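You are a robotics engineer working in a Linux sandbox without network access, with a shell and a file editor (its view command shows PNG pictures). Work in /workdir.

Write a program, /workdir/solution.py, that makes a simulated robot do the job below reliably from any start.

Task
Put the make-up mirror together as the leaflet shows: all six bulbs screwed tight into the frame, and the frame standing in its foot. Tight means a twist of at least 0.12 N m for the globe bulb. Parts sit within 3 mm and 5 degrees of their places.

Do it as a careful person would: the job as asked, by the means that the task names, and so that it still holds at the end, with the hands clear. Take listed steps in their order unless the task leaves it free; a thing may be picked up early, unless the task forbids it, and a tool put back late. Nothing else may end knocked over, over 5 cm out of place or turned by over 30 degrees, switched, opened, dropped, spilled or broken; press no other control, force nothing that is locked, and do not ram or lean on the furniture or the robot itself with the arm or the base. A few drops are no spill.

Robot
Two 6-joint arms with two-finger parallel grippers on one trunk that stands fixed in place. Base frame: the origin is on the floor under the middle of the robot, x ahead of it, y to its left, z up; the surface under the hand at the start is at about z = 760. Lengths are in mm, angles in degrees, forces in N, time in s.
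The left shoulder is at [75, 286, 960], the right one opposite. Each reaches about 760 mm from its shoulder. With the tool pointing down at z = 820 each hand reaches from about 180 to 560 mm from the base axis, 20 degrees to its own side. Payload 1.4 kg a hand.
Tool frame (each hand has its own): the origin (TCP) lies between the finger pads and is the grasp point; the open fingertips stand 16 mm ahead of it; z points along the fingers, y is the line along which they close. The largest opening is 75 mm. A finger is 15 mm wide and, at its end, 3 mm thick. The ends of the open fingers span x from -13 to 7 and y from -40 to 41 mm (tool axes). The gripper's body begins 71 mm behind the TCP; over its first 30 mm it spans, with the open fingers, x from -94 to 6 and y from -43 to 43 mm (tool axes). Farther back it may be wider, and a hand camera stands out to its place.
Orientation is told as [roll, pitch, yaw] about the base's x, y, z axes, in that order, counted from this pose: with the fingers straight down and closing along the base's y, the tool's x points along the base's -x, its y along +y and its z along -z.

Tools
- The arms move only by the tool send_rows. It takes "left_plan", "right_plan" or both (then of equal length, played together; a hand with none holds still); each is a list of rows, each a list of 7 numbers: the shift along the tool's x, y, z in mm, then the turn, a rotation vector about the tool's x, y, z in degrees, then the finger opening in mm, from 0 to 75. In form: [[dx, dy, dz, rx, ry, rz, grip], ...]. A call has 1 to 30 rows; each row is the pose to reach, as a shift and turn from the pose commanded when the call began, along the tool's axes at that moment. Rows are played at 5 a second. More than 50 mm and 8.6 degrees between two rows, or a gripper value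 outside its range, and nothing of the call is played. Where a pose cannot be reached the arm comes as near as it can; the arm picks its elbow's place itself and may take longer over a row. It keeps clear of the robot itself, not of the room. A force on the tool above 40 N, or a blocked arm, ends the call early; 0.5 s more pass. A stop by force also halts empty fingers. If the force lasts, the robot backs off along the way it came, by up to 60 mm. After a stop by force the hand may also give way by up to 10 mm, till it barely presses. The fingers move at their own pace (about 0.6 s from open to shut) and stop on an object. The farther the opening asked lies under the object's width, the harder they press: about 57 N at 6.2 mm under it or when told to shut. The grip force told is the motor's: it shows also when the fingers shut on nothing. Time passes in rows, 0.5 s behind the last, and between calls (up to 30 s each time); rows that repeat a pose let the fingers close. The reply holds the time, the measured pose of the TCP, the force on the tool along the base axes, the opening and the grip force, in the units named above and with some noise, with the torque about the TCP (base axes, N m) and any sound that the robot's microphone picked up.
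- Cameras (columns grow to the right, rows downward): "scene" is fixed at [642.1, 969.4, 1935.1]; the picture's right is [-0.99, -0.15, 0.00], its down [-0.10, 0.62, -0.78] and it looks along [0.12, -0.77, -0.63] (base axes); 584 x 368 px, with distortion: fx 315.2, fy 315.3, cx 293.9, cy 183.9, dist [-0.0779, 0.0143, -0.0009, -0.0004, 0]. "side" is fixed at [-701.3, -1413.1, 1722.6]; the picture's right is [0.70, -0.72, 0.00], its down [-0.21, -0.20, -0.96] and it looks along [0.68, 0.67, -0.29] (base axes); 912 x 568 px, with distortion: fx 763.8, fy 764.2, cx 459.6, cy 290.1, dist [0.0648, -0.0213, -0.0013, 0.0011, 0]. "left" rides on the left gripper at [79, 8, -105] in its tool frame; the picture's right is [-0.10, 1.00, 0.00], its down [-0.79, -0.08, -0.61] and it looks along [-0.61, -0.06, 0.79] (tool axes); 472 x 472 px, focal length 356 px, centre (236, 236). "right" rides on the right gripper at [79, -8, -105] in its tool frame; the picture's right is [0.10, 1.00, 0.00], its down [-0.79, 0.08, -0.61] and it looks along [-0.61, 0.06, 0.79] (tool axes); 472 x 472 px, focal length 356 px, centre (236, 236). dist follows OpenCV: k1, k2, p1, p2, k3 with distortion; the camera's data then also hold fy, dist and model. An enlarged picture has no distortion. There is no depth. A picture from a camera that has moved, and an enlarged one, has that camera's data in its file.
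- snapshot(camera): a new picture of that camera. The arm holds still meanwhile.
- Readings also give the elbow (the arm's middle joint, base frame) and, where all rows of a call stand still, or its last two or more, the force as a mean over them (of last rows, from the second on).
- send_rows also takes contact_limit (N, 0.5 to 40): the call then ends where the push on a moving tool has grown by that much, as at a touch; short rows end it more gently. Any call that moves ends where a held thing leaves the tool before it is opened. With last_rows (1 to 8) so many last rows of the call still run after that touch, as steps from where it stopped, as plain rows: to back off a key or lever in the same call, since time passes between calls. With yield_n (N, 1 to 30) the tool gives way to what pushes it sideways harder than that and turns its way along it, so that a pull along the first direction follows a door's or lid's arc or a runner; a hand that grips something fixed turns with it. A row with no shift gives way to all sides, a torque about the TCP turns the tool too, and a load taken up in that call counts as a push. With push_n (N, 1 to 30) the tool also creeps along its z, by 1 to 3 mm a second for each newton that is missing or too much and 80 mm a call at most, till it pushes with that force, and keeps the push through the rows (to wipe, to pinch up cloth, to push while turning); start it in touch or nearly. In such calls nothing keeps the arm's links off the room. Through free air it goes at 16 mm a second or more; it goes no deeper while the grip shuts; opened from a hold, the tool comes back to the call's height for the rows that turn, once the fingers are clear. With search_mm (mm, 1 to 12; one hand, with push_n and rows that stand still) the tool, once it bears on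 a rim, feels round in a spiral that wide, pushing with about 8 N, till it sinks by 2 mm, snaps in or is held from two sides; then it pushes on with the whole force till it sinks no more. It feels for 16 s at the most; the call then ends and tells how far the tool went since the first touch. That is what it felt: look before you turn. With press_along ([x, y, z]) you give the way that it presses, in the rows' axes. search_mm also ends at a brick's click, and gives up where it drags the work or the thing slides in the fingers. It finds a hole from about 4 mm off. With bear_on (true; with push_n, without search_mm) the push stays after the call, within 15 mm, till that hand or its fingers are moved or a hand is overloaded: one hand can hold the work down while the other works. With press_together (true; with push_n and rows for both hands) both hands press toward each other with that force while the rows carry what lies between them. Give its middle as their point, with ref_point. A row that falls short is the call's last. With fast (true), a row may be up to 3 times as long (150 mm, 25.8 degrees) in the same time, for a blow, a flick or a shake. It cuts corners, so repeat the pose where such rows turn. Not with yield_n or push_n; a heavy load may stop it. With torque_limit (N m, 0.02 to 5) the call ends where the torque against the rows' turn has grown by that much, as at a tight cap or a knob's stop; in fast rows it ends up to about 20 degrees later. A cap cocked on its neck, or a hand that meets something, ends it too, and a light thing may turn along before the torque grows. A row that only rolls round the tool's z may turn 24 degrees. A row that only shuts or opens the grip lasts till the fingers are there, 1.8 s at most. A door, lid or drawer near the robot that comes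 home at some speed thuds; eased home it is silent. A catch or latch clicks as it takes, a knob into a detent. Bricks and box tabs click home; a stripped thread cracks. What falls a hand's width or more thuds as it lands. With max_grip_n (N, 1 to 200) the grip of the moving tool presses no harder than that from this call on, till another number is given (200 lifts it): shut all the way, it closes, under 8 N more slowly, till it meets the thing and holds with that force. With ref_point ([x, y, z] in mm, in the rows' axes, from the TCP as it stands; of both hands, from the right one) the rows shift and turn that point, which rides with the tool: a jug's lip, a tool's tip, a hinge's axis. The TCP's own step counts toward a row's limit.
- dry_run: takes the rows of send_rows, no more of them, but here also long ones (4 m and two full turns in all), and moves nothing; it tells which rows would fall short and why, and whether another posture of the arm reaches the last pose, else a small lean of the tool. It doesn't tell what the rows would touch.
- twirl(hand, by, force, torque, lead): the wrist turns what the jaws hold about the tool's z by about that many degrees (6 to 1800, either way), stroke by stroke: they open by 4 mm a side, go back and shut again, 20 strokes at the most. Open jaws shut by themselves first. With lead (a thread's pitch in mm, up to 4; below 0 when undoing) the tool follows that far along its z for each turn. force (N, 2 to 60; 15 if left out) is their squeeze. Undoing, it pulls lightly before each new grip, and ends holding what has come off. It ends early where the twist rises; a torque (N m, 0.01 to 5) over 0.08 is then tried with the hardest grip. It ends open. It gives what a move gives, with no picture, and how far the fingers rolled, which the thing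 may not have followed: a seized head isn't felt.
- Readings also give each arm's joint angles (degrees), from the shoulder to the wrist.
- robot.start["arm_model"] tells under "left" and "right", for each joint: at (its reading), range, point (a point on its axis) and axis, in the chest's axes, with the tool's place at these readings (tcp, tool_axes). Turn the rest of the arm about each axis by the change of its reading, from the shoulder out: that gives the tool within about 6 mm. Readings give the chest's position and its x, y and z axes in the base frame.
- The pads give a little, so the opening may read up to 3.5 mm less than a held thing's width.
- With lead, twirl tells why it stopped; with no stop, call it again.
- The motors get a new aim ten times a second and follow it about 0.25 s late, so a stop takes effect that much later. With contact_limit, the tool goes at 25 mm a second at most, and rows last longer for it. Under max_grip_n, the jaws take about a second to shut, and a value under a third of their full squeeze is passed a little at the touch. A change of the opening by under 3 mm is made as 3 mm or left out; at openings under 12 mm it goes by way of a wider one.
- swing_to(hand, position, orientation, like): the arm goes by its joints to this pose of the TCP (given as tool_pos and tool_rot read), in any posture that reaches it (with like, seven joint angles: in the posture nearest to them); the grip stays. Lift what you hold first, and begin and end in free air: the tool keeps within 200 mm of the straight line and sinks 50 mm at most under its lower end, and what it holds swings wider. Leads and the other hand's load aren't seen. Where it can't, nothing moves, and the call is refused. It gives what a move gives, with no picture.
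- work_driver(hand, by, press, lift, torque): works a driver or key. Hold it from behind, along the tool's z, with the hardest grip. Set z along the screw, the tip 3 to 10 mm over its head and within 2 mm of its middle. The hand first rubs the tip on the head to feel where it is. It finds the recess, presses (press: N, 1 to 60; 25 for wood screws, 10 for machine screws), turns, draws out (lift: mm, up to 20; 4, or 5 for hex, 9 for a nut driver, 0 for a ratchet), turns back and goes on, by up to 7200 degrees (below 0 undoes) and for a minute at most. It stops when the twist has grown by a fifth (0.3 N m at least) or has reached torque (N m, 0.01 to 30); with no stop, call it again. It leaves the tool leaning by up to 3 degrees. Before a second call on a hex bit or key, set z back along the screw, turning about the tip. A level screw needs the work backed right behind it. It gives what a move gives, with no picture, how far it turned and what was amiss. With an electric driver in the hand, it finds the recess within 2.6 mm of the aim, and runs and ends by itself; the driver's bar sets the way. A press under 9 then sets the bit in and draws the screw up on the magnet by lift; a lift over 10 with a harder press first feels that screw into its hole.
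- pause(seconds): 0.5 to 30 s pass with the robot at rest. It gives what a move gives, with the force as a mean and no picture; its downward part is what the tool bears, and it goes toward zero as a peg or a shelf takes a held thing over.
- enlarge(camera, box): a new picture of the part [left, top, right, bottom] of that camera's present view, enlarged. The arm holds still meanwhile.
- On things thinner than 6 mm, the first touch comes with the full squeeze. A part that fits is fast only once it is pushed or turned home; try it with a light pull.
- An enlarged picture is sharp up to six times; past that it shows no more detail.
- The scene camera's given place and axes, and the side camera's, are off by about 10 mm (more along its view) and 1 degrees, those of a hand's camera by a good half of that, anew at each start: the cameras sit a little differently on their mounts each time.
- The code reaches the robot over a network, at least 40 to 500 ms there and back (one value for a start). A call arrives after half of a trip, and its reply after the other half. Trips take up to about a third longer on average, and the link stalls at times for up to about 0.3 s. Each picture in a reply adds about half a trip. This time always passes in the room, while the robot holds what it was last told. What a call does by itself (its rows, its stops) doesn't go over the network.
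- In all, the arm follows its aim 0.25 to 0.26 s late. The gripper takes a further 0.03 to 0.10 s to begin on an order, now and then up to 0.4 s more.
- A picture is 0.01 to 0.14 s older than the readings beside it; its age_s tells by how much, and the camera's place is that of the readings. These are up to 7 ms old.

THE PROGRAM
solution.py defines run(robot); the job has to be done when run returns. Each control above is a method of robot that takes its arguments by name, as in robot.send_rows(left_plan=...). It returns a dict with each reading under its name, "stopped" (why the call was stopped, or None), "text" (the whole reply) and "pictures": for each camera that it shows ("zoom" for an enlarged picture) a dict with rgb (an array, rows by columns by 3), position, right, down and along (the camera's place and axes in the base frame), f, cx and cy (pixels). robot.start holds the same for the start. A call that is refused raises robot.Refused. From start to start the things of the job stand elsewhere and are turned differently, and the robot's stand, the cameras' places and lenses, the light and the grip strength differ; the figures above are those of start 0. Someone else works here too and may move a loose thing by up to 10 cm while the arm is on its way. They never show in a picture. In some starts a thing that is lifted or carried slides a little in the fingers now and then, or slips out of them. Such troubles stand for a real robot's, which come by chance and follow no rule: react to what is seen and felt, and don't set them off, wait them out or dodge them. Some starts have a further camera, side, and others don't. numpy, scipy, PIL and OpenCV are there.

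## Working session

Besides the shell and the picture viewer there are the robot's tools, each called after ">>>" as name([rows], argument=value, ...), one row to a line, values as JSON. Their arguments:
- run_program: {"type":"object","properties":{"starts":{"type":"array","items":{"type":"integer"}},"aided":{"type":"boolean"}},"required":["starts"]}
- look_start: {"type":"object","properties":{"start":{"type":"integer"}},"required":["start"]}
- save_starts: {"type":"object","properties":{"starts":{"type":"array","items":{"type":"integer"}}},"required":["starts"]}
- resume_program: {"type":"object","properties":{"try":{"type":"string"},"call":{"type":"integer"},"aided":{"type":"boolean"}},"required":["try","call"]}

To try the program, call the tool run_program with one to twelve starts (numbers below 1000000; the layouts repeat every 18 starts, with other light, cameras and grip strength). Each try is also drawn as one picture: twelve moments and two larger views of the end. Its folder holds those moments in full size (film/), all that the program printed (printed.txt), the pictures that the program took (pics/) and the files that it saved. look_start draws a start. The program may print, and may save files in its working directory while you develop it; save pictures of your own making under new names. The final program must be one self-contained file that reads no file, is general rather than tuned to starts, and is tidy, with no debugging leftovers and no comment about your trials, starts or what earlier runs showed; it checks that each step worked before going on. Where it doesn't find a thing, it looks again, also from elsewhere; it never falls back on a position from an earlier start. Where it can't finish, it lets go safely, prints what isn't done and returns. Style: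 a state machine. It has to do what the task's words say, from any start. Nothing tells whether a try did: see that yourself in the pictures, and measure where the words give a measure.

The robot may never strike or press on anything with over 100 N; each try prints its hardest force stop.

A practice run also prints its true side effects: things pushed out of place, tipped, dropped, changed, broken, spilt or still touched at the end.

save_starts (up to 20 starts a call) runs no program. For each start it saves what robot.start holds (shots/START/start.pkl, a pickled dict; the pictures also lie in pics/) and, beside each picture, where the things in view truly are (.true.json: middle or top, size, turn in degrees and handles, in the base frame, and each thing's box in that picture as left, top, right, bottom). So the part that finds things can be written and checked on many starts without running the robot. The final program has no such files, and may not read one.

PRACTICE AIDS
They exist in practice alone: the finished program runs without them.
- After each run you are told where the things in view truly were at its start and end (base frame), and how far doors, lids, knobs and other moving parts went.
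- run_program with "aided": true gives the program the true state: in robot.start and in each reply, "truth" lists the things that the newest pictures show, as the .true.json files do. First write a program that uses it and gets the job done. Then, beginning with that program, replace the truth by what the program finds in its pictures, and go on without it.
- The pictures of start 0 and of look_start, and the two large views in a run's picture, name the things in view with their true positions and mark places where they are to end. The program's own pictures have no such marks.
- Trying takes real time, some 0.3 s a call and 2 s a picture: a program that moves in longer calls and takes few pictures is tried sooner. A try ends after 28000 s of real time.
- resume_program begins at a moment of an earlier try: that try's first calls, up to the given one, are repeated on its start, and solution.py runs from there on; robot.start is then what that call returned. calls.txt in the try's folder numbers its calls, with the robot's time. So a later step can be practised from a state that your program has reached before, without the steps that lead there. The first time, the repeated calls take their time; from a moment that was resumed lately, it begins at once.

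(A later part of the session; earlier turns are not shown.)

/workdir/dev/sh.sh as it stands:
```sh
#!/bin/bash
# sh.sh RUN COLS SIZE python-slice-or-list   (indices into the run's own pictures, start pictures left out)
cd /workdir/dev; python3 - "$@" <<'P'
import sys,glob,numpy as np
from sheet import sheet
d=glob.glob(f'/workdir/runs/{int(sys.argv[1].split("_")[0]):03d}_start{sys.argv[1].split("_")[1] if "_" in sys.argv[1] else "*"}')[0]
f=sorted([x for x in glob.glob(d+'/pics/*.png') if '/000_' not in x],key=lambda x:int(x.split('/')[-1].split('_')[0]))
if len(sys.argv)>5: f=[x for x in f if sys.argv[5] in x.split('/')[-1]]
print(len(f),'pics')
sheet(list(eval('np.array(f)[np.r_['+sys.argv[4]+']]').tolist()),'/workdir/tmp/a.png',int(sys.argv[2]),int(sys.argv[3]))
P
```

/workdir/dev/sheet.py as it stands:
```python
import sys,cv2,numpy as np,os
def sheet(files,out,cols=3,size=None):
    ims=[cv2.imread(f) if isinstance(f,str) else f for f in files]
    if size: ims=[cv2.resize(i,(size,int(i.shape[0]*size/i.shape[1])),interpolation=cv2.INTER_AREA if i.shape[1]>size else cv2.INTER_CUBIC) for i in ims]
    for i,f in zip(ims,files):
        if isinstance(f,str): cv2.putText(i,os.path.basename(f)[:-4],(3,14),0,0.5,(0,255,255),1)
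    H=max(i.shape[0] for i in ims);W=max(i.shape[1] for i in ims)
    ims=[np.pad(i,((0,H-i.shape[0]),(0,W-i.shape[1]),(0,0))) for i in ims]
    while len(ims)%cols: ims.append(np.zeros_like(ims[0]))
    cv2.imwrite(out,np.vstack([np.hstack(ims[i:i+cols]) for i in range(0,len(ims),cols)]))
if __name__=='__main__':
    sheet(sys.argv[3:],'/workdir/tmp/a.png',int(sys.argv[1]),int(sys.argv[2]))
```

>>> resume_program(try="016_start0", call=142, aided=true)

```text
start 0: the program ran to its end; ended at 223 s after 34 calls; force stops 0; side effects: none; picture: runs/017_start0/film.png
truly, at the start (base frame, mm): pink mirror frame middle [415.0, -308.0, 818.0], turned 180.0 degrees; globe bulb middle [417.0, 321.0, 782.0], turned 10.0 degrees; globe bulb middle [315.0, 122.0, 783.0], turned -58.0 degrees; globe bulb middle [320.0, 279.0, 785.0], turned 38.0 degrees; globe bulb middle [499.0, 134.0, 783.0], turned 52.0 degrees; globe bulb middle [381.0, -57.0, 786.0], turned 96.0 degrees; globe bulb middle [317.0, -59.0, 786.0], turned -93.0 degrees; mirror kit board middle [415.0, -70.0, 782.0], turned -90.0 degrees; pink mirror foot middle [475.0, -70.0, 785.0], turned -90.0 degrees; mirror kit leaflet middle [643.0, -70.0, 893.0], turned -90.0 degrees
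truly, at the end (base frame, mm): pink mirror frame middle [467.0, -71.0, 904.0], turned -89.0 degrees; globe bulb middle [433.0, -3.0, 856.0], turned -92.0 degrees; globe bulb middle [315.0, 122.0, 783.0], turned -58.0 degrees; globe bulb middle [320.0, 279.0, 785.0], turned 38.0 degrees; globe bulb middle [499.0, 134.0, 783.0], turned 52.0 degrees; globe bulb middle [381.0, -57.0, 786.0], turned 96.0 degrees; globe bulb middle [317.0, -59.0, 786.0], turned -93.0 degrees; mirror kit board middle [415.0, -70.0, 782.0], turned -90.0 degrees; pink mirror foot middle [476.0, -70.0, 785.0], turned -90.0 degrees; mirror kit leaflet middle [643.0, -70.0, 893.0], turned -90.0 degrees; lipstick cap middle [788.0, -44.0, 806.0], turned 174.0 degrees; lipstick cap middle [787.0, -69.0, 816.0], turned 172.0 degrees; eye pencil middle [769.0, -168.0, 835.0], turned -89.0 degrees; lipstick cap middle [812.0, -47.0, 808.0], turned 169.0 degrees; lip crayon middle [794.0, -167.0, 827.0], turned -91.0 degrees; blusher brush middle [814.0, -171.0, 833.0], turned -89.0 degrees
.02, 0.0] open 32.0 15.8
 bulb [-33.69   0.78   0.1 ] tip [0.31 0.91 0.22] [0.2 0.2] 0.94 0.69 frame [ 0.04 -0.03  0.08  0.26  0.92  0.46]
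 [('frame', [467.0, -70.0, 904.0], -90.0, 91), (' bulb', [428.0, -1.0, 856.0], 94.0, 91), (' foot', [476.0, -70.0, 785.0], -90.0, 0)]
out30 #18 t=212.2 left [413.59  -1.93 855.01] [-0.53 -0.3   0.18 -0.55  0.43  0.95] lag [-0.42  0.48 -0.7   0.28 -0.6  -0.5 ] F [-3.1, 2.0, 2.7] M [-0.06, 0.01, 0.04] open 32.0 16.2
 bulb [-32.46   0.4   -0.19] tip [1.53 0.3  0.75] [-0.17  1.59] 0.65 0.71 frame [0.06 1.24 0.06 3.65 0.83 0.37]
 [('frame', [470.0, -70.0, 904.0], -90.0, 90), (' bulb', [432.0, -1.0, 857.0], 94.0, 91), (' foot', [476.0, -70.0, 785.0], -90.0, 0)]
out27 #22 t=214.9 left [415.54  -2.63 854.82] [-0.62 -0.15 -0.25 -1.6  -0.29  0.69] lag [-0.41  0.55 -0.82  0.38 -0.13 -0.52] F [-3.5, 2.1, 1.9] M [-0.08, -0.04, 0.0] open 32.0 16.1
 bulb [-31.79  -2.52   0.8 ] tip [ 1.77  2.4  -1.49] [ 8.33 -3.86] 0.48 0.50 frame [ 0.    1.23 -0.47  3.38  0.68  0.5 ]
 [('frame', [469.0, -70.0, 904.0], -90.0, 90), (' bulb', [433.0, -2.0, 857.0], 93.0, 91), (' foot', [476.0, -70.0, 785.0], -90.0, 0)]
KEEP pushed call 25
turn #26 t=218.9 left [415.97  -4.22 856.16] [-0.42  0.06 -0.73 -1.17 -2.02  1.88] lag [-0.02  1.04 -0.6   0.02  0.8  -0.05] F [-1.7, 4.1, 1.4] M [-0.16, 0.0, -0.2] open 32.0 12.0
 bulb [-29.75  -2.06   0.99] tip [ 3.81  2.59 -1.86] [ 7.89 -4.8 ] 0.38 0.42 frame [ 0.26  1.3   0.31  4.04 -0.13  0.02]
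 [('frame', [470.0, -71.0, 905.0], -89.0, 90), (' bulb', [435.0, -3.0, 857.0], -88.0, 90), (' foot', [476.0, -70.0, 785.0], -90.0, 0)]
  # 29 send_rows  None left hand out of reach, approached as far as the arm can: row 6 (row 6: the arm would meet the other arm; short by 1.0 mm and 4.0 degrees)
turn #29 t=221.3 left [415.29  -4.17 856.46] [-20.49  -0.01  -1.06  -1.85  -1.98   1.97] lag [  2.19   8.49 -11.18  11.27   9.98 -10.43] F [-2.9, 4.5, 2.6] M [-0.08, 0.04, 0.01] open 32.0 11.5
 bulb [-29.07  -3.93   0.6 ] tip [ 3.84  4.25 -1.89] [13.96 -4.19] 0.12 0.47 frame [ 0.27  1.02  0.72  3.45 -0.08  0.11]
 [('frame', [470.0, -71.0, 904.0], -89.0, 90), (' bulb', [434.0, -3.0, 857.0], -89.0, 90), (' foot', [476.0, -70.0, 785.0], -90.0, 0)]
KEEP turned call 31
 bulb [-25.75  -2.83   1.37] tip [ 5.29  9.43 -5.11] [ 21.57 -10.99] 0.06 0.43 frame [ 0.29 -0.02  0.48  0.5   0.35  0.07]
 [('frame', [467.0, -71.0, 904.0], -89.0, 91), (' bulb', [433.0, -3.0, 856.0], -92.0, 91), (' foot', [476.0, -70.0, 785.0], -90.0, 0)]
KEEP end call 34
```

```bash
cd /workdir/dev && ./sh.sh 17 3 500 '-9,-8,-7,-6,-5,-4,-3,-2,-1' zoom
```

```text
10 pics
```

View /workdir/tmp/a.png

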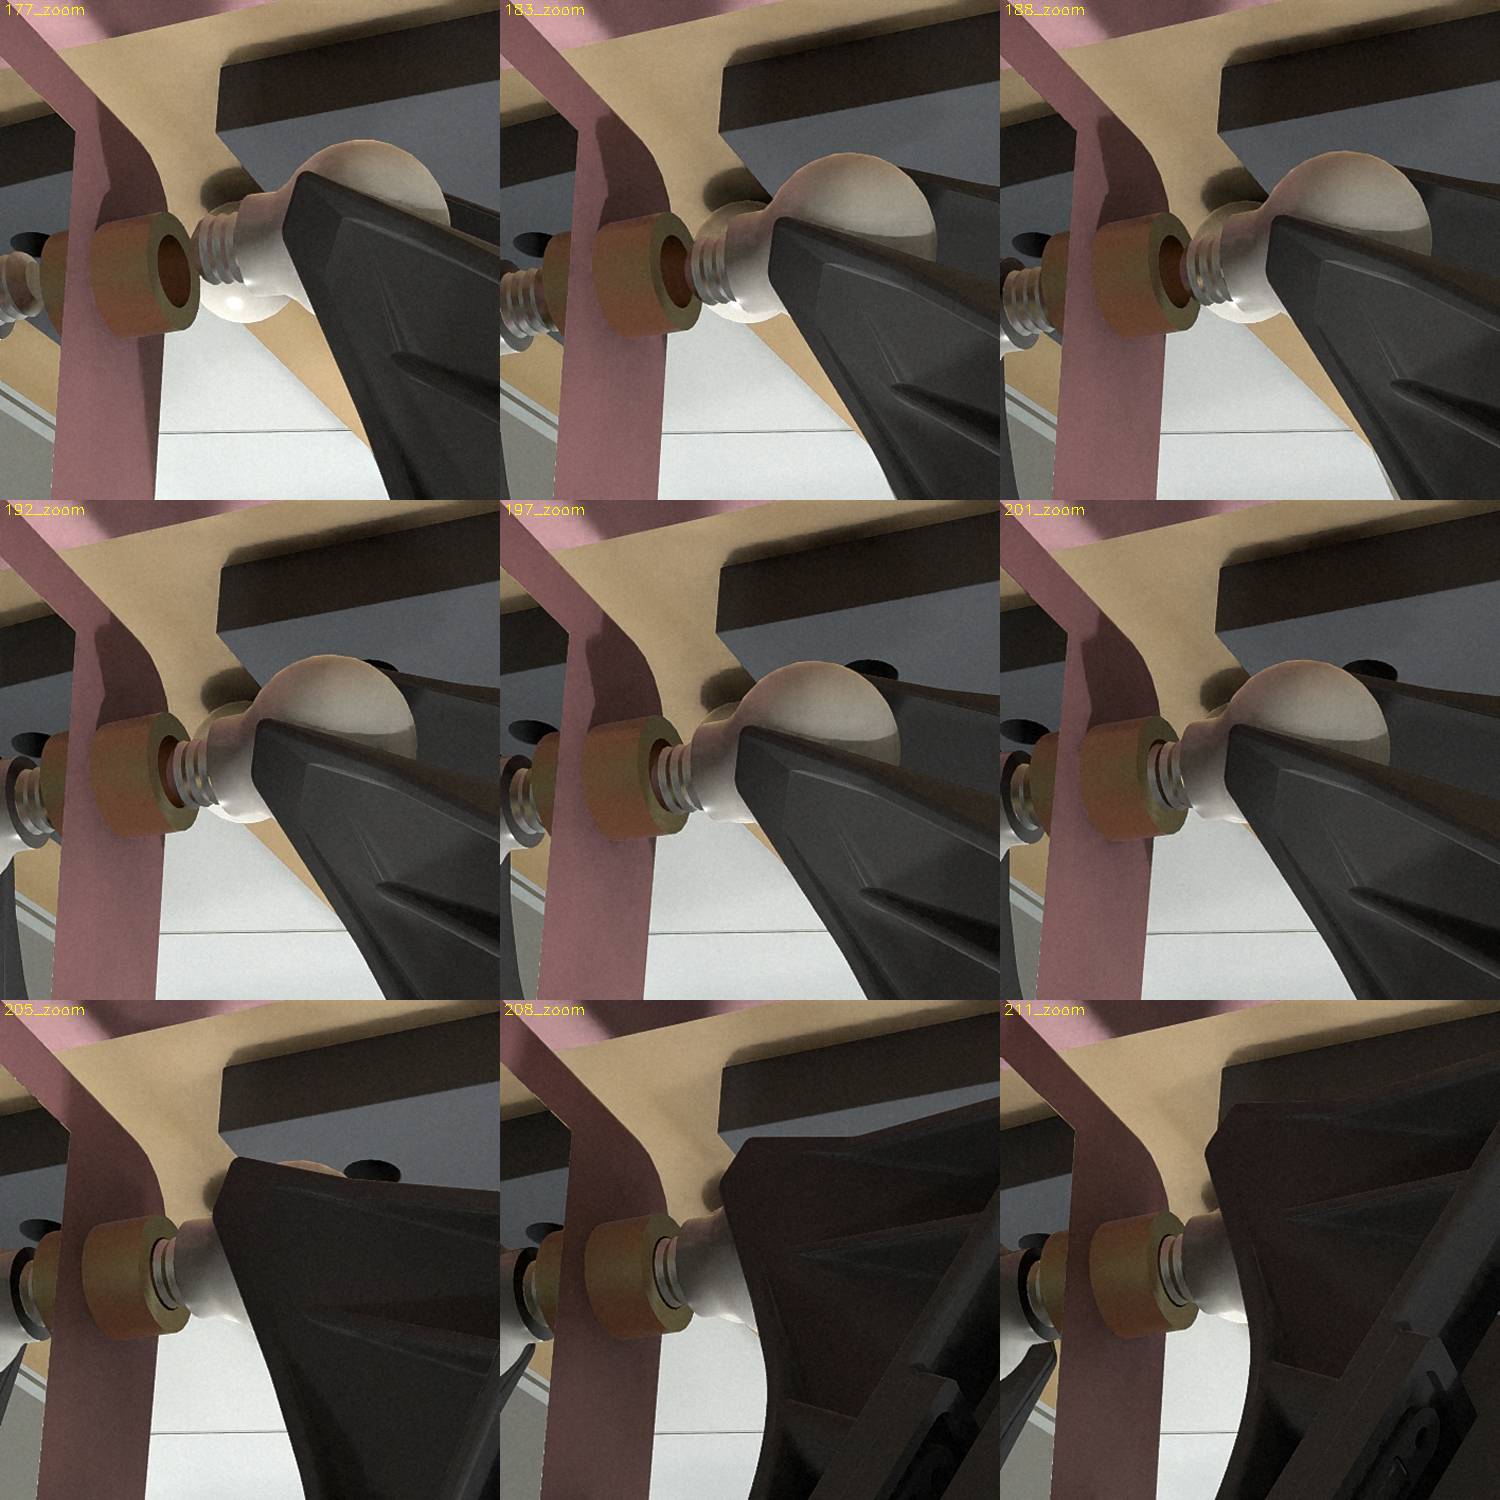

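```bash
cd /workdir; ls dev; wc -l dev/*.py; cat dev/kin.py dev/vis.py
```

```text
an1.py
an2.py
arm.py
ba.py
bulb.py
e1.py
e2.py
e3.py
e4.py
e5.py
e6.py
e7.py
e8.py
e9.py
fing.py
kin.py
lib.py
mk.sh
mock.py
r1.py
res.sh
sh.sh
sheet.py
space.py
st.py
t1.py
t_kin.py
t_vis.py
vis.py
vis0.py
world.py
xl.py
xlib.py
xlib2.py
    40 dev/an1.py
    26 dev/an2.py
   139 dev/arm.py
   128 dev/ba.py
    76 dev/bulb.py
    41 dev/e1.py
    22 dev/e2.py
    40 dev/e3.py
    28 dev/e4.py
    19 dev/e5.py
    20 dev/e6.py
    12 dev/e7.py
    27 dev/e8.py
    21 dev/e9.py
    77 dev/fing.py
   112 dev/kin.py
    29 dev/lib.py
    34 dev/mock.py
    17 dev/r1.py
    12 dev/sheet.py
    44 dev/space.py
     2 dev/st.py
     9 dev/t1.py
    34 dev/t_kin.py
    26 dev/t_vis.py
   265 dev/vis.py
    51 dev/vis0.py
    68 dev/world.py
    85 dev/xl.py
    69 dev/xlib.py
    45 dev/xlib2.py
  1618 total
import cv2
import numpy as np
from scipy.ndimage import map_coordinates
from scipy.spatial.transform import Rotation

X, Y, Z = np.eye(3)
DOWN = np.diag([-1.0, 1.0, -1.0])           # tool axes (columns) with the fingers straight down
SHOULDER = {'left': np.array([60.0, 300.0, 960.0]), 'right': np.array([60.0, -300.0, 960.0])}
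JOINT_LOW = np.array([-148.0, -88.0, 2.0, -88.0, 2.0, -118.0])
JOINT_HIGH = np.array([173.0, 118.0, 175.0, 88.0, 178.0, 118.0])


def unit(v):
    v = np.asarray(v, float)
    return v / np.linalg.norm(v)


def rot(axis, degrees):
    return from_rotvec(unit(axis) * degrees)


def rotvec(R):
    return np.degrees(Rotation.from_matrix(R).as_rotvec())


def from_rotvec(v):
    return cv2.Rodrigues(np.radians(np.asarray(v, float)))[0]


def pose(R=None, p=None):
    T = np.eye(4)
    if R is not None:
        T[:3, :3] = R
    if p is not None:
        T[:3, 3] = p
    return T


def inv(T):
    return pose(T[:3, :3].T, -T[:3, :3].T @ T[:3, 3])


def nudge(x):
    """The pose for a small turn (degrees) and shift (mm), given as six numbers."""
    return pose(from_rotvec(x[:3]), x[3:])


def difference(A, B):
    """The turn and shift, in the outer axes, that take the pose B to A."""
    return np.concatenate([rotvec(A[:3, :3] @ B[:3, :3].T), A[:3, 3] - B[:3, 3]])


def moved(T, x):
    """The pose T turned about its own origin and shifted, in the outer axes."""
    return pose(from_rotvec(x[:3]) @ T[:3, :3], T[:3, 3] + x[3:])


def between(A, B, step, turn):
    """Poses on the straight way from A to B, no farther apart than step (mm) and turn (degrees)."""
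    d = difference(B, A)
    n = int(max(np.linalg.norm(d[3:]) / step, np.linalg.norm(d[:3]) / turn)) + 1
    return [moved(A, d * k / n) for k in range(1, n + 1)]


def apply(T, p):
    return np.asarray(p, float) @ T[:3, :3].T + T[:3, 3]


def mirror_signs(hand):
    return np.array([-1, 1, 1, 1, -1, -1.0]) if hand == 'left' else np.ones(6)


def links(hand, q):
    """Frames of the six joints and of the tool for the joint readings q."""
    a = (np.asarray(q, float) - [0, 0, 90, 0, 90, 0]) * mirror_signs(hand)
    T, frames = pose(p=SHOULDER[hand]), []
    offsets = [(0, 0, 0), (20, 0, 0), (0, 0, 264), (245, 0, 60), (74, 0, 0), (0, 0, 0)]
    for offset, axis, angle in zip(offsets, (Z, Y, Y, Y, -Z, X), a):
        T = T @ pose(rot(axis, angle), offset)
        frames.append(T)
    frames.append(T @ pose(np.column_stack([-Z, Y, X]), (166.3, 0, -44)))
    return frames


def joints(hand, T):
    """Joint readings that give the tool pose T, or None where it is out of reach."""
    R = T[:3, :3]
    wrist = apply(T, (-44, 0, -166.3)) - SHOULDER[hand]
    yaw = np.arctan2(wrist[1], wrist[0])
    flat = rot(Z, -np.degrees(yaw))
    z = flat @ R[:, 2]
    pitch = np.arctan2(-z[2], z[0])
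    if pitch < -np.pi / 2:
        pitch += 2 * np.pi
    side = -np.arcsin(np.clip(z[1], -1, 1))
    r = np.hypot(wrist[0], wrist[1]) - 20 - 74 * np.cos(pitch)
    h = wrist[2] + 74 * np.sin(pitch)
    reach, fore = np.hypot(r, h), np.hypot(245, 60)
    c = (reach ** 2 - 264 ** 2 - fore ** 2) / (2 * 264 * fore)
    if abs(c) > 1:
        return None
    bend = np.arccos(c)
    q2 = np.arctan2(r, h) - np.arctan2(fore * np.sin(bend), 264 + fore * np.cos(bend))
    q3 = bend - np.arctan2(245, 60)
    x = (rot(Y, np.degrees(pitch)) @ rot(-Z, np.degrees(side))).T @ flat @ R[:, 0]
    roll = np.arctan2(x[1], -x[2])
    return np.degrees([yaw, q2, q3, pitch - q2 - q3, side, roll]) * mirror_signs(hand) + [0, 0, 90, 0, 90, 0]


def joint_margin(q):
    """Degrees left to the nearest joint limit; negative where a pose is out of reach."""
    return -99.0 if q is None else float(min((q - JOINT_LOW).min(), (JOINT_HIGH - q).min(), q[2] - 25))


# ---------------------------------------------------------------- pictures

def colour(name, rgb):
    """How pink, warm or light a colour is, scaled so that the kit's edges make a step of about 1."""
    r, g, b = rgb[..., 0], rgb[..., 1], rgb[..., 2]
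    total = r + g + b + 30
    if name == 'pink':
        return (r + b - 2 * g) / total / 0.15
    if name == 'warm':
        return (r - b) / total / 0.18
    return np.log(total) / 0.7


class View:
    """One picture; points are given in its camera's axes (right, down, along)."""

    def __init__(self, picture):
        self.rgb = cv2.GaussianBlur(np.asarray(picture['rgb'], np.float32), (0, 0), 0.7)
        self.f, self.c = float(picture['f']), np.array([picture['cx'], picture['cy']], float) - 0.5
        axes = np.column_stack([picture[k] for k in ('right', 'down', 'along')])
        self.told = pose(Rotation.from_matrix(axes).as_matrix(), picture['position'])
        self.size = np.array(self.rgb.shape[1::-1])
        self.hidden = np.zeros(self.rgb.shape[:2], np.uint8)

    def project(self, p):
        p = np.asarray(p, float)
        return p[..., :2] / np.maximum(p[..., 2:], 1.0) * self.f + self.c

    def ray(self, uv):
        uv = np.asarray(uv, float)
        d = np.concatenate([(uv - self.c) / self.f, np.ones(uv.shape[:-1] + (1,))], -1)
        return d / np.linalg.norm(d, axis=-1, keepdims=True)

    def sample(self, uv):
        at = [uv[..., 1], uv[..., 0]]
        return np.stack([map_coordinates(self.rgb[..., k], at, order=1, mode='nearest') for k in range(3)], -1)

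    def lookup(self, image, uv):
        ij = np.clip(np.round(uv).astype(int), 0, self.size - 1)
        return image[ij[..., 1], ij[..., 0]]

    def shows(self, uv):
        inside = ((uv > 3) & (uv < self.size - 4)).all(-1)
        return inside & (self.lookup(self.hidden, uv) == 0)

    def hide(self, points):
        """Marks the convex hull of these points as covered by something else."""
        hull = cv2.convexHull(np.clip(self.project(points), -9000, 9000).astype(np.int32))
        cv2.fillConvexPoly(self.hidden, hull, 1)
        cv2.polylines(self.hidden, [hull], True, 1, 7)


# ---------------------------------------------------------------- edge models

class Edges:
    """Points on a thing's edges, with outward normal and tangent. Where the wall between a
    point and its twin at the back faces the camera, the twin makes the outline."""

    def __init__(self, front, back, normal, tangent, channel, sign):
        self.front, self.back, self.normal, self.tangent = front, back, normal, tangent
        self.channel, self.sign = np.broadcast_to(channel, len(front)), np.broadcast_to(sign, len(front))

    def __add__(self, other):
        return Edges(*[np.concatenate([a, b]) for a, b in zip(vars(self).values(), vars(other).values())])

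    def only(self, keep):
        return Edges(*[a[keep] for a in vars(self).values()])

    def seen_from(self, eye):
        wall = ((eye - self.front) * self.normal).sum(1) > 0
        return np.where(wall[:, None], self.back, self.front), self.normal, self.tangent


def prism(centre, half, radius, axis, front, back, channel, sign, step=4.0):
    """Edges of a rounded rectangle drawn out along an axis; sign tells whether the channel is
    higher (1) or lower (-1) inside it."""
    points, normals = [], []
    for k in range(4):
        n = np.array([np.cos(k * np.pi / 2), np.sin(k * np.pi / 2)])
        t = np.array([-n[1], n[0]])
        out, along = half[k % 2], half[1 - k % 2] - radius
        count = int(2 * along / step)
        for s in (np.arange(count) + 0.5) / max(count, 1) * 2 - 1:
            points.append(n * out + t * s * along)
            normals.append(n)
        count = int(radius * np.pi / 2 / step + 0.5)
        for a in (np.arange(count) + 0.5) / max(count, 1) * np.pi / 2:
            m = n * np.cos(a) + t * np.sin(a)
            points.append(n * (out - radius) + t * along + m * radius)
            normals.append(m)
    points, normals = np.array(points) + centre, np.insert(normals, axis, 0, 1)
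    return Edges(np.insert(points, axis, front, 1), np.insert(points, axis, back, 1), normals,
                 np.cross(np.eye(3)[axis], normals), channel, sign)


def image_edges(view, model, C):
    """The model's points in the camera's axes and in the picture, with their normals there."""
    points, normal, tangent = model.seen_from(inv(C)[:3, 3])
    P = apply(C, points)
    uv = view.project(P)
    t = view.project(P + 0.1 * tangent @ C[:3, :3].T) - uv
    n = np.column_stack([-t[:, 1], t[:, 0]]) / (np.linalg.norm(t, axis=1, keepdims=True) + 1e-12)
    n *= np.sign(((view.project(P + 0.1 * normal @ C[:3, :3].T) - uv) * n).sum(1))[:, None]
    return P, uv, n


def step_strength(model, inner, outer):
    """How well pairs of colours fit the inside and outside of the model's edges."""
    strength = np.zeros(inner.shape[:-1])
    for name in set(model.channel):
        m = model.channel == name
        if name == 'any':
            strength[m] = np.linalg.norm(inner[m] - outer[m], axis=-1) / 90
        else:
            strength[m] = colour(name, inner[m]) - colour(name, outer[m])
    return strength * model.sign.reshape((-1,) + (1,) * (strength.ndim - 1))


def find_edges(view, model, uv, n, reach):
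    """Offsets along the normals n to the nearest fitting edge, and which of them were found."""
    s = np.arange(-reach - 5, reach + 5.01, 0.5)
    profile = view.sample(uv[:, None] + n[:, None] * s[None, :, None])
    strength = step_strength(model, profile[:, 5:-15], profile[:, 15:-5])
    k = np.argmax(np.minimum(strength, 1.3 + 0.1 * strength) * (1 - 0.5 * (s[10:-10] / reach) ** 2), 1)
    i = np.arange(len(k))
    change = profile[i, k + 5] - profile[i, k + 15]
    window = (profile[i[:, None], k[:, None] + np.arange(4, 17)] * change[:, None]).sum(-1)
    slope = window[:, :-2] - window[:, 2:]
    j = np.clip(np.argmax(slope, 1), 1, 9)
    a, b, c = slope[i, j - 1], slope[i, j], slope[i, j + 1]
    offset = s[k + 5 + j] + 0.5 * np.clip(0.5 * (a - c) / np.minimum(a - 2 * b + c, -1e-6), -1, 1)
    found = (strength[i, k] > 0.22) & (b >= a) & (b >= c) & view.shows(uv + n * offset[:, None])
    return offset, found


class Fit:
    """A model's pose C in the camera's axes; share of its visible edge points that the picture
    bears out, their count, and the covariance of turn (degrees) and shift (mm)."""

    def __init__(self, C, share, count, covariance):
        self.C, self.share, self.count, self.covariance = C, share, count, covariance


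def refine(views, model, C, reaches=(10, 7, 5, 3, 2), spread=(8, 30), expected=None):
    """Fits the model's pose to the edges in pictures taken from one place."""
    expected = C if expected is None else expected
    prior = np.diag(1 / np.repeat(np.asarray(spread, float), 3) ** 2)
    for reach in reaches:
        rows, offsets, visible = [], [], 0
        for view in views:
            P, uv, n = image_edges(view, model, C)
            offset, found = find_edges(view, model, uv, n, reach)
            shown = view.shows(uv) & (P[:, 2] > 20)
            g = np.column_stack([n, -(n * P[:, :2]).sum(1) / P[:, 2]]) * view.f / P[:, 2:]
            rows.append(np.hstack([np.cross(P - C[:3, 3], g) * np.pi / 180, g])[found & shown])
            offsets.append(offset[found & shown])
            visible += shown.sum()
        J, r = np.vstack(rows), np.concatenate(offsets)
        back = difference(expected, C)
        x = np.zeros(6)
        for scale in (1, 0.6, 0.4, 0.3, 0.3):
            w = 1 / (1 + ((r - J @ x) / (scale * reach)) ** 2) ** 2
            H = J.T @ (J * w[:, None]) + prior
            x = np.linalg.solve(H, J.T @ (w * r) + prior @ back)
        C = moved(C, x)
    count = int((abs(r - J @ x) < 1.2).sum())
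    return Fit(C, count / max(visible, 1), count, np.linalg.inv(H))


def edge_score(view, model, C, shifts, gap=3):
    """How well the model's outline, moved by each of the shifts in the picture, meets edges."""
    _, uv, n = image_edges(view, model, C)
    score = np.zeros(len(shifts))
    for name in set(model.channel):
        m = model.channel == name
        image = cv2.GaussianBlur(colour(name, view.rgb), (0, 0), gap / 2)
        at = uv[m] + shifts[:, None]
        step = (view.lookup(image, at - gap * n[m]) - view.lookup(image, at + gap * n[m])) * model.sign[m]
        score += ((np.clip(step, -0.1, 0.5) - 0.1) * view.shows(at)).sum(1)
    return score


def locate(view, model, C, pixels=45, rolls=(-6, -3, 0, 3, 6)):
    """Finds a model whose pose in the camera's axes is known roughly."""
    grid = np.arange(-pixels, pixels + 1, 3.0)
    shifts = np.stack(np.meshgrid(grid, grid), -1).reshape(-1, 2)
    sparse = model.only(np.arange(len(model.front)) % 2 == 0)
    starts = []
    for roll in rolls:
        turned = pose(rot(C[:3, 3], roll)) @ C
        score = edge_score(view, sparse, turned, shifts)
        middle = np.clip(image_edges(view, sparse, turned)[1].mean(0), 0, view.size)
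        swing = np.cross(view.ray(middle), view.ray(middle + shifts[score.argmax()]))
        starts.append((score.max(), pose(from_rotvec(np.degrees(swing))) @ turned))
    starts.sort(key=lambda s: -s[0])
    return max((refine([view], model, C0, expected=C) for _, C0 in starts[:2]), key=lambda fit: fit.count)


# ---------------------------------------------------------------- the kit

TABLE_Z, BOARD_Z = 760.0, 769.0
FOOT_HEIGHT = 32.0
FACE_X, MOUTH_X, TONGUE_END = -8.0, -21.0, -150.0
SOCKETS = [np.array([MOUTH_X, y, z]) for z in (-70.0, 0.0, 70.0) for y in (68.0, -68.0)]
GLOBE, CAP_END = 17.0, 34.0


def frame_edges():
    """The frame in its own axes: x into the sockets, z from the tongue to the top."""
    plate = prism((0, 0), (90, 105), 17, 0, -7.2, 7.2, 'pink', 1)
    tongue = prism((0, -135.5), (24.8, 15), 0, 0, -5.4, 5.4, 'pink', 1)
    edges = (plate.only((plate.normal[:, 2] > -0.5) | (abs(plate.front[:, 1]) > 36))
             + tongue.only(tongue.normal[:, 2] < 0.5)
             + prism((0, 0), (47.5, 91.3), 0, 0, -8.7, -8.7, 'pink', -1))
    for _, y, z in SOCKETS:
        edges += prism((y, z), (11.1, 11.1), 11.1, 0, MOUTH_X, FACE_X, 'pink', -1)
        edges += prism((y, z), (6.6, 6.6), 6.6, 0, MOUTH_X, MOUTH_X, 'light', -1, step=3)
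    return edges


def foot_edges():
    """The foot, with its origin under the middle of the slot, which runs along y."""
    return (prism((0, 0), (45, 70), 0, 2, FOOT_HEIGHT - 0.5, 0.5, 'pink', 1, step=3)
            + prism((0, 0), (6.4, 25.4), 0, 2, FOOT_HEIGHT - 1, FOOT_HEIGHT - 1, 'light', -1, step=2))


def tray_edges():
    edges = prism((0, 0), (64.1, 94.4), 0, 2, 18, 0, 'warm', -1)
    for x in (-35, 35):
        for y in (-65, 0, 65):
            edges += prism((x, y), (6.6, 6.6), 6.6, 2, 18, 18, 'light', -1, step=2.5)
    return edges


def finger_edges(opening):
    """The outline of both fingers' ends as the hand's camera sees it, in the tool's axes."""
    corners = np.array([[-43.2, 1.5, -26], [-8.2, -0.2, 14.4], [3.5, 0.4, 17], [5, 2.6, 16.3], [4.9, 7.6, -11]])
    outward = np.array([[-0.5, -1, 0.5], [0, -1, 0.3], [0.5, 0, 1], [0.2, 1, 0.2]])
    points, normals, tangents = [], [], []
    for side in ([1, 1, 1], [1, -1, 1]):
        for a, b, n, count in zip(corners, corners[1:], outward, (24, 6, 3, 18)):
            for t in np.arange(1, count + 1) / (count + 1):
                points.append((a + (b - a) * t + [0, opening / 2, 0]) * side)
                normals.append(n * side)
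                tangents.append(unit(b - a) * side)
    return Edges(np.array(points), np.array(points), np.array(normals), np.array(tangents), 'light', -1)


FRAME, FOOT, TRAY = frame_edges(), foot_edges(), tray_edges()


def fit_fingers(view, opening, C):
    """The tool's true pose in the camera's axes, from the fingers in the picture; C is the told one."""
    model = finger_edges(opening)
    grid = np.arange(-36, 36.1, 2.0)
    shifts = np.stack(np.meshgrid(grid, grid), -1).reshape(-1, 2)
    starts = []
    for depth in range(104, 162, 2):
        trial = pose(C[:3, :3], (0, 0, depth))
        score = edge_score(view, model, trial, shifts, gap=2)
        shift = shifts[score.argmax()] * trial[2, 3] / view.f
        starts.append((score.max(), pose(p=(*shift, 0)) @ trial))
    return refine([view], model, max(starts, key=lambda s: s[0])[1], (5, 4, 3, 2, 2), (0.4, 30), C)
```

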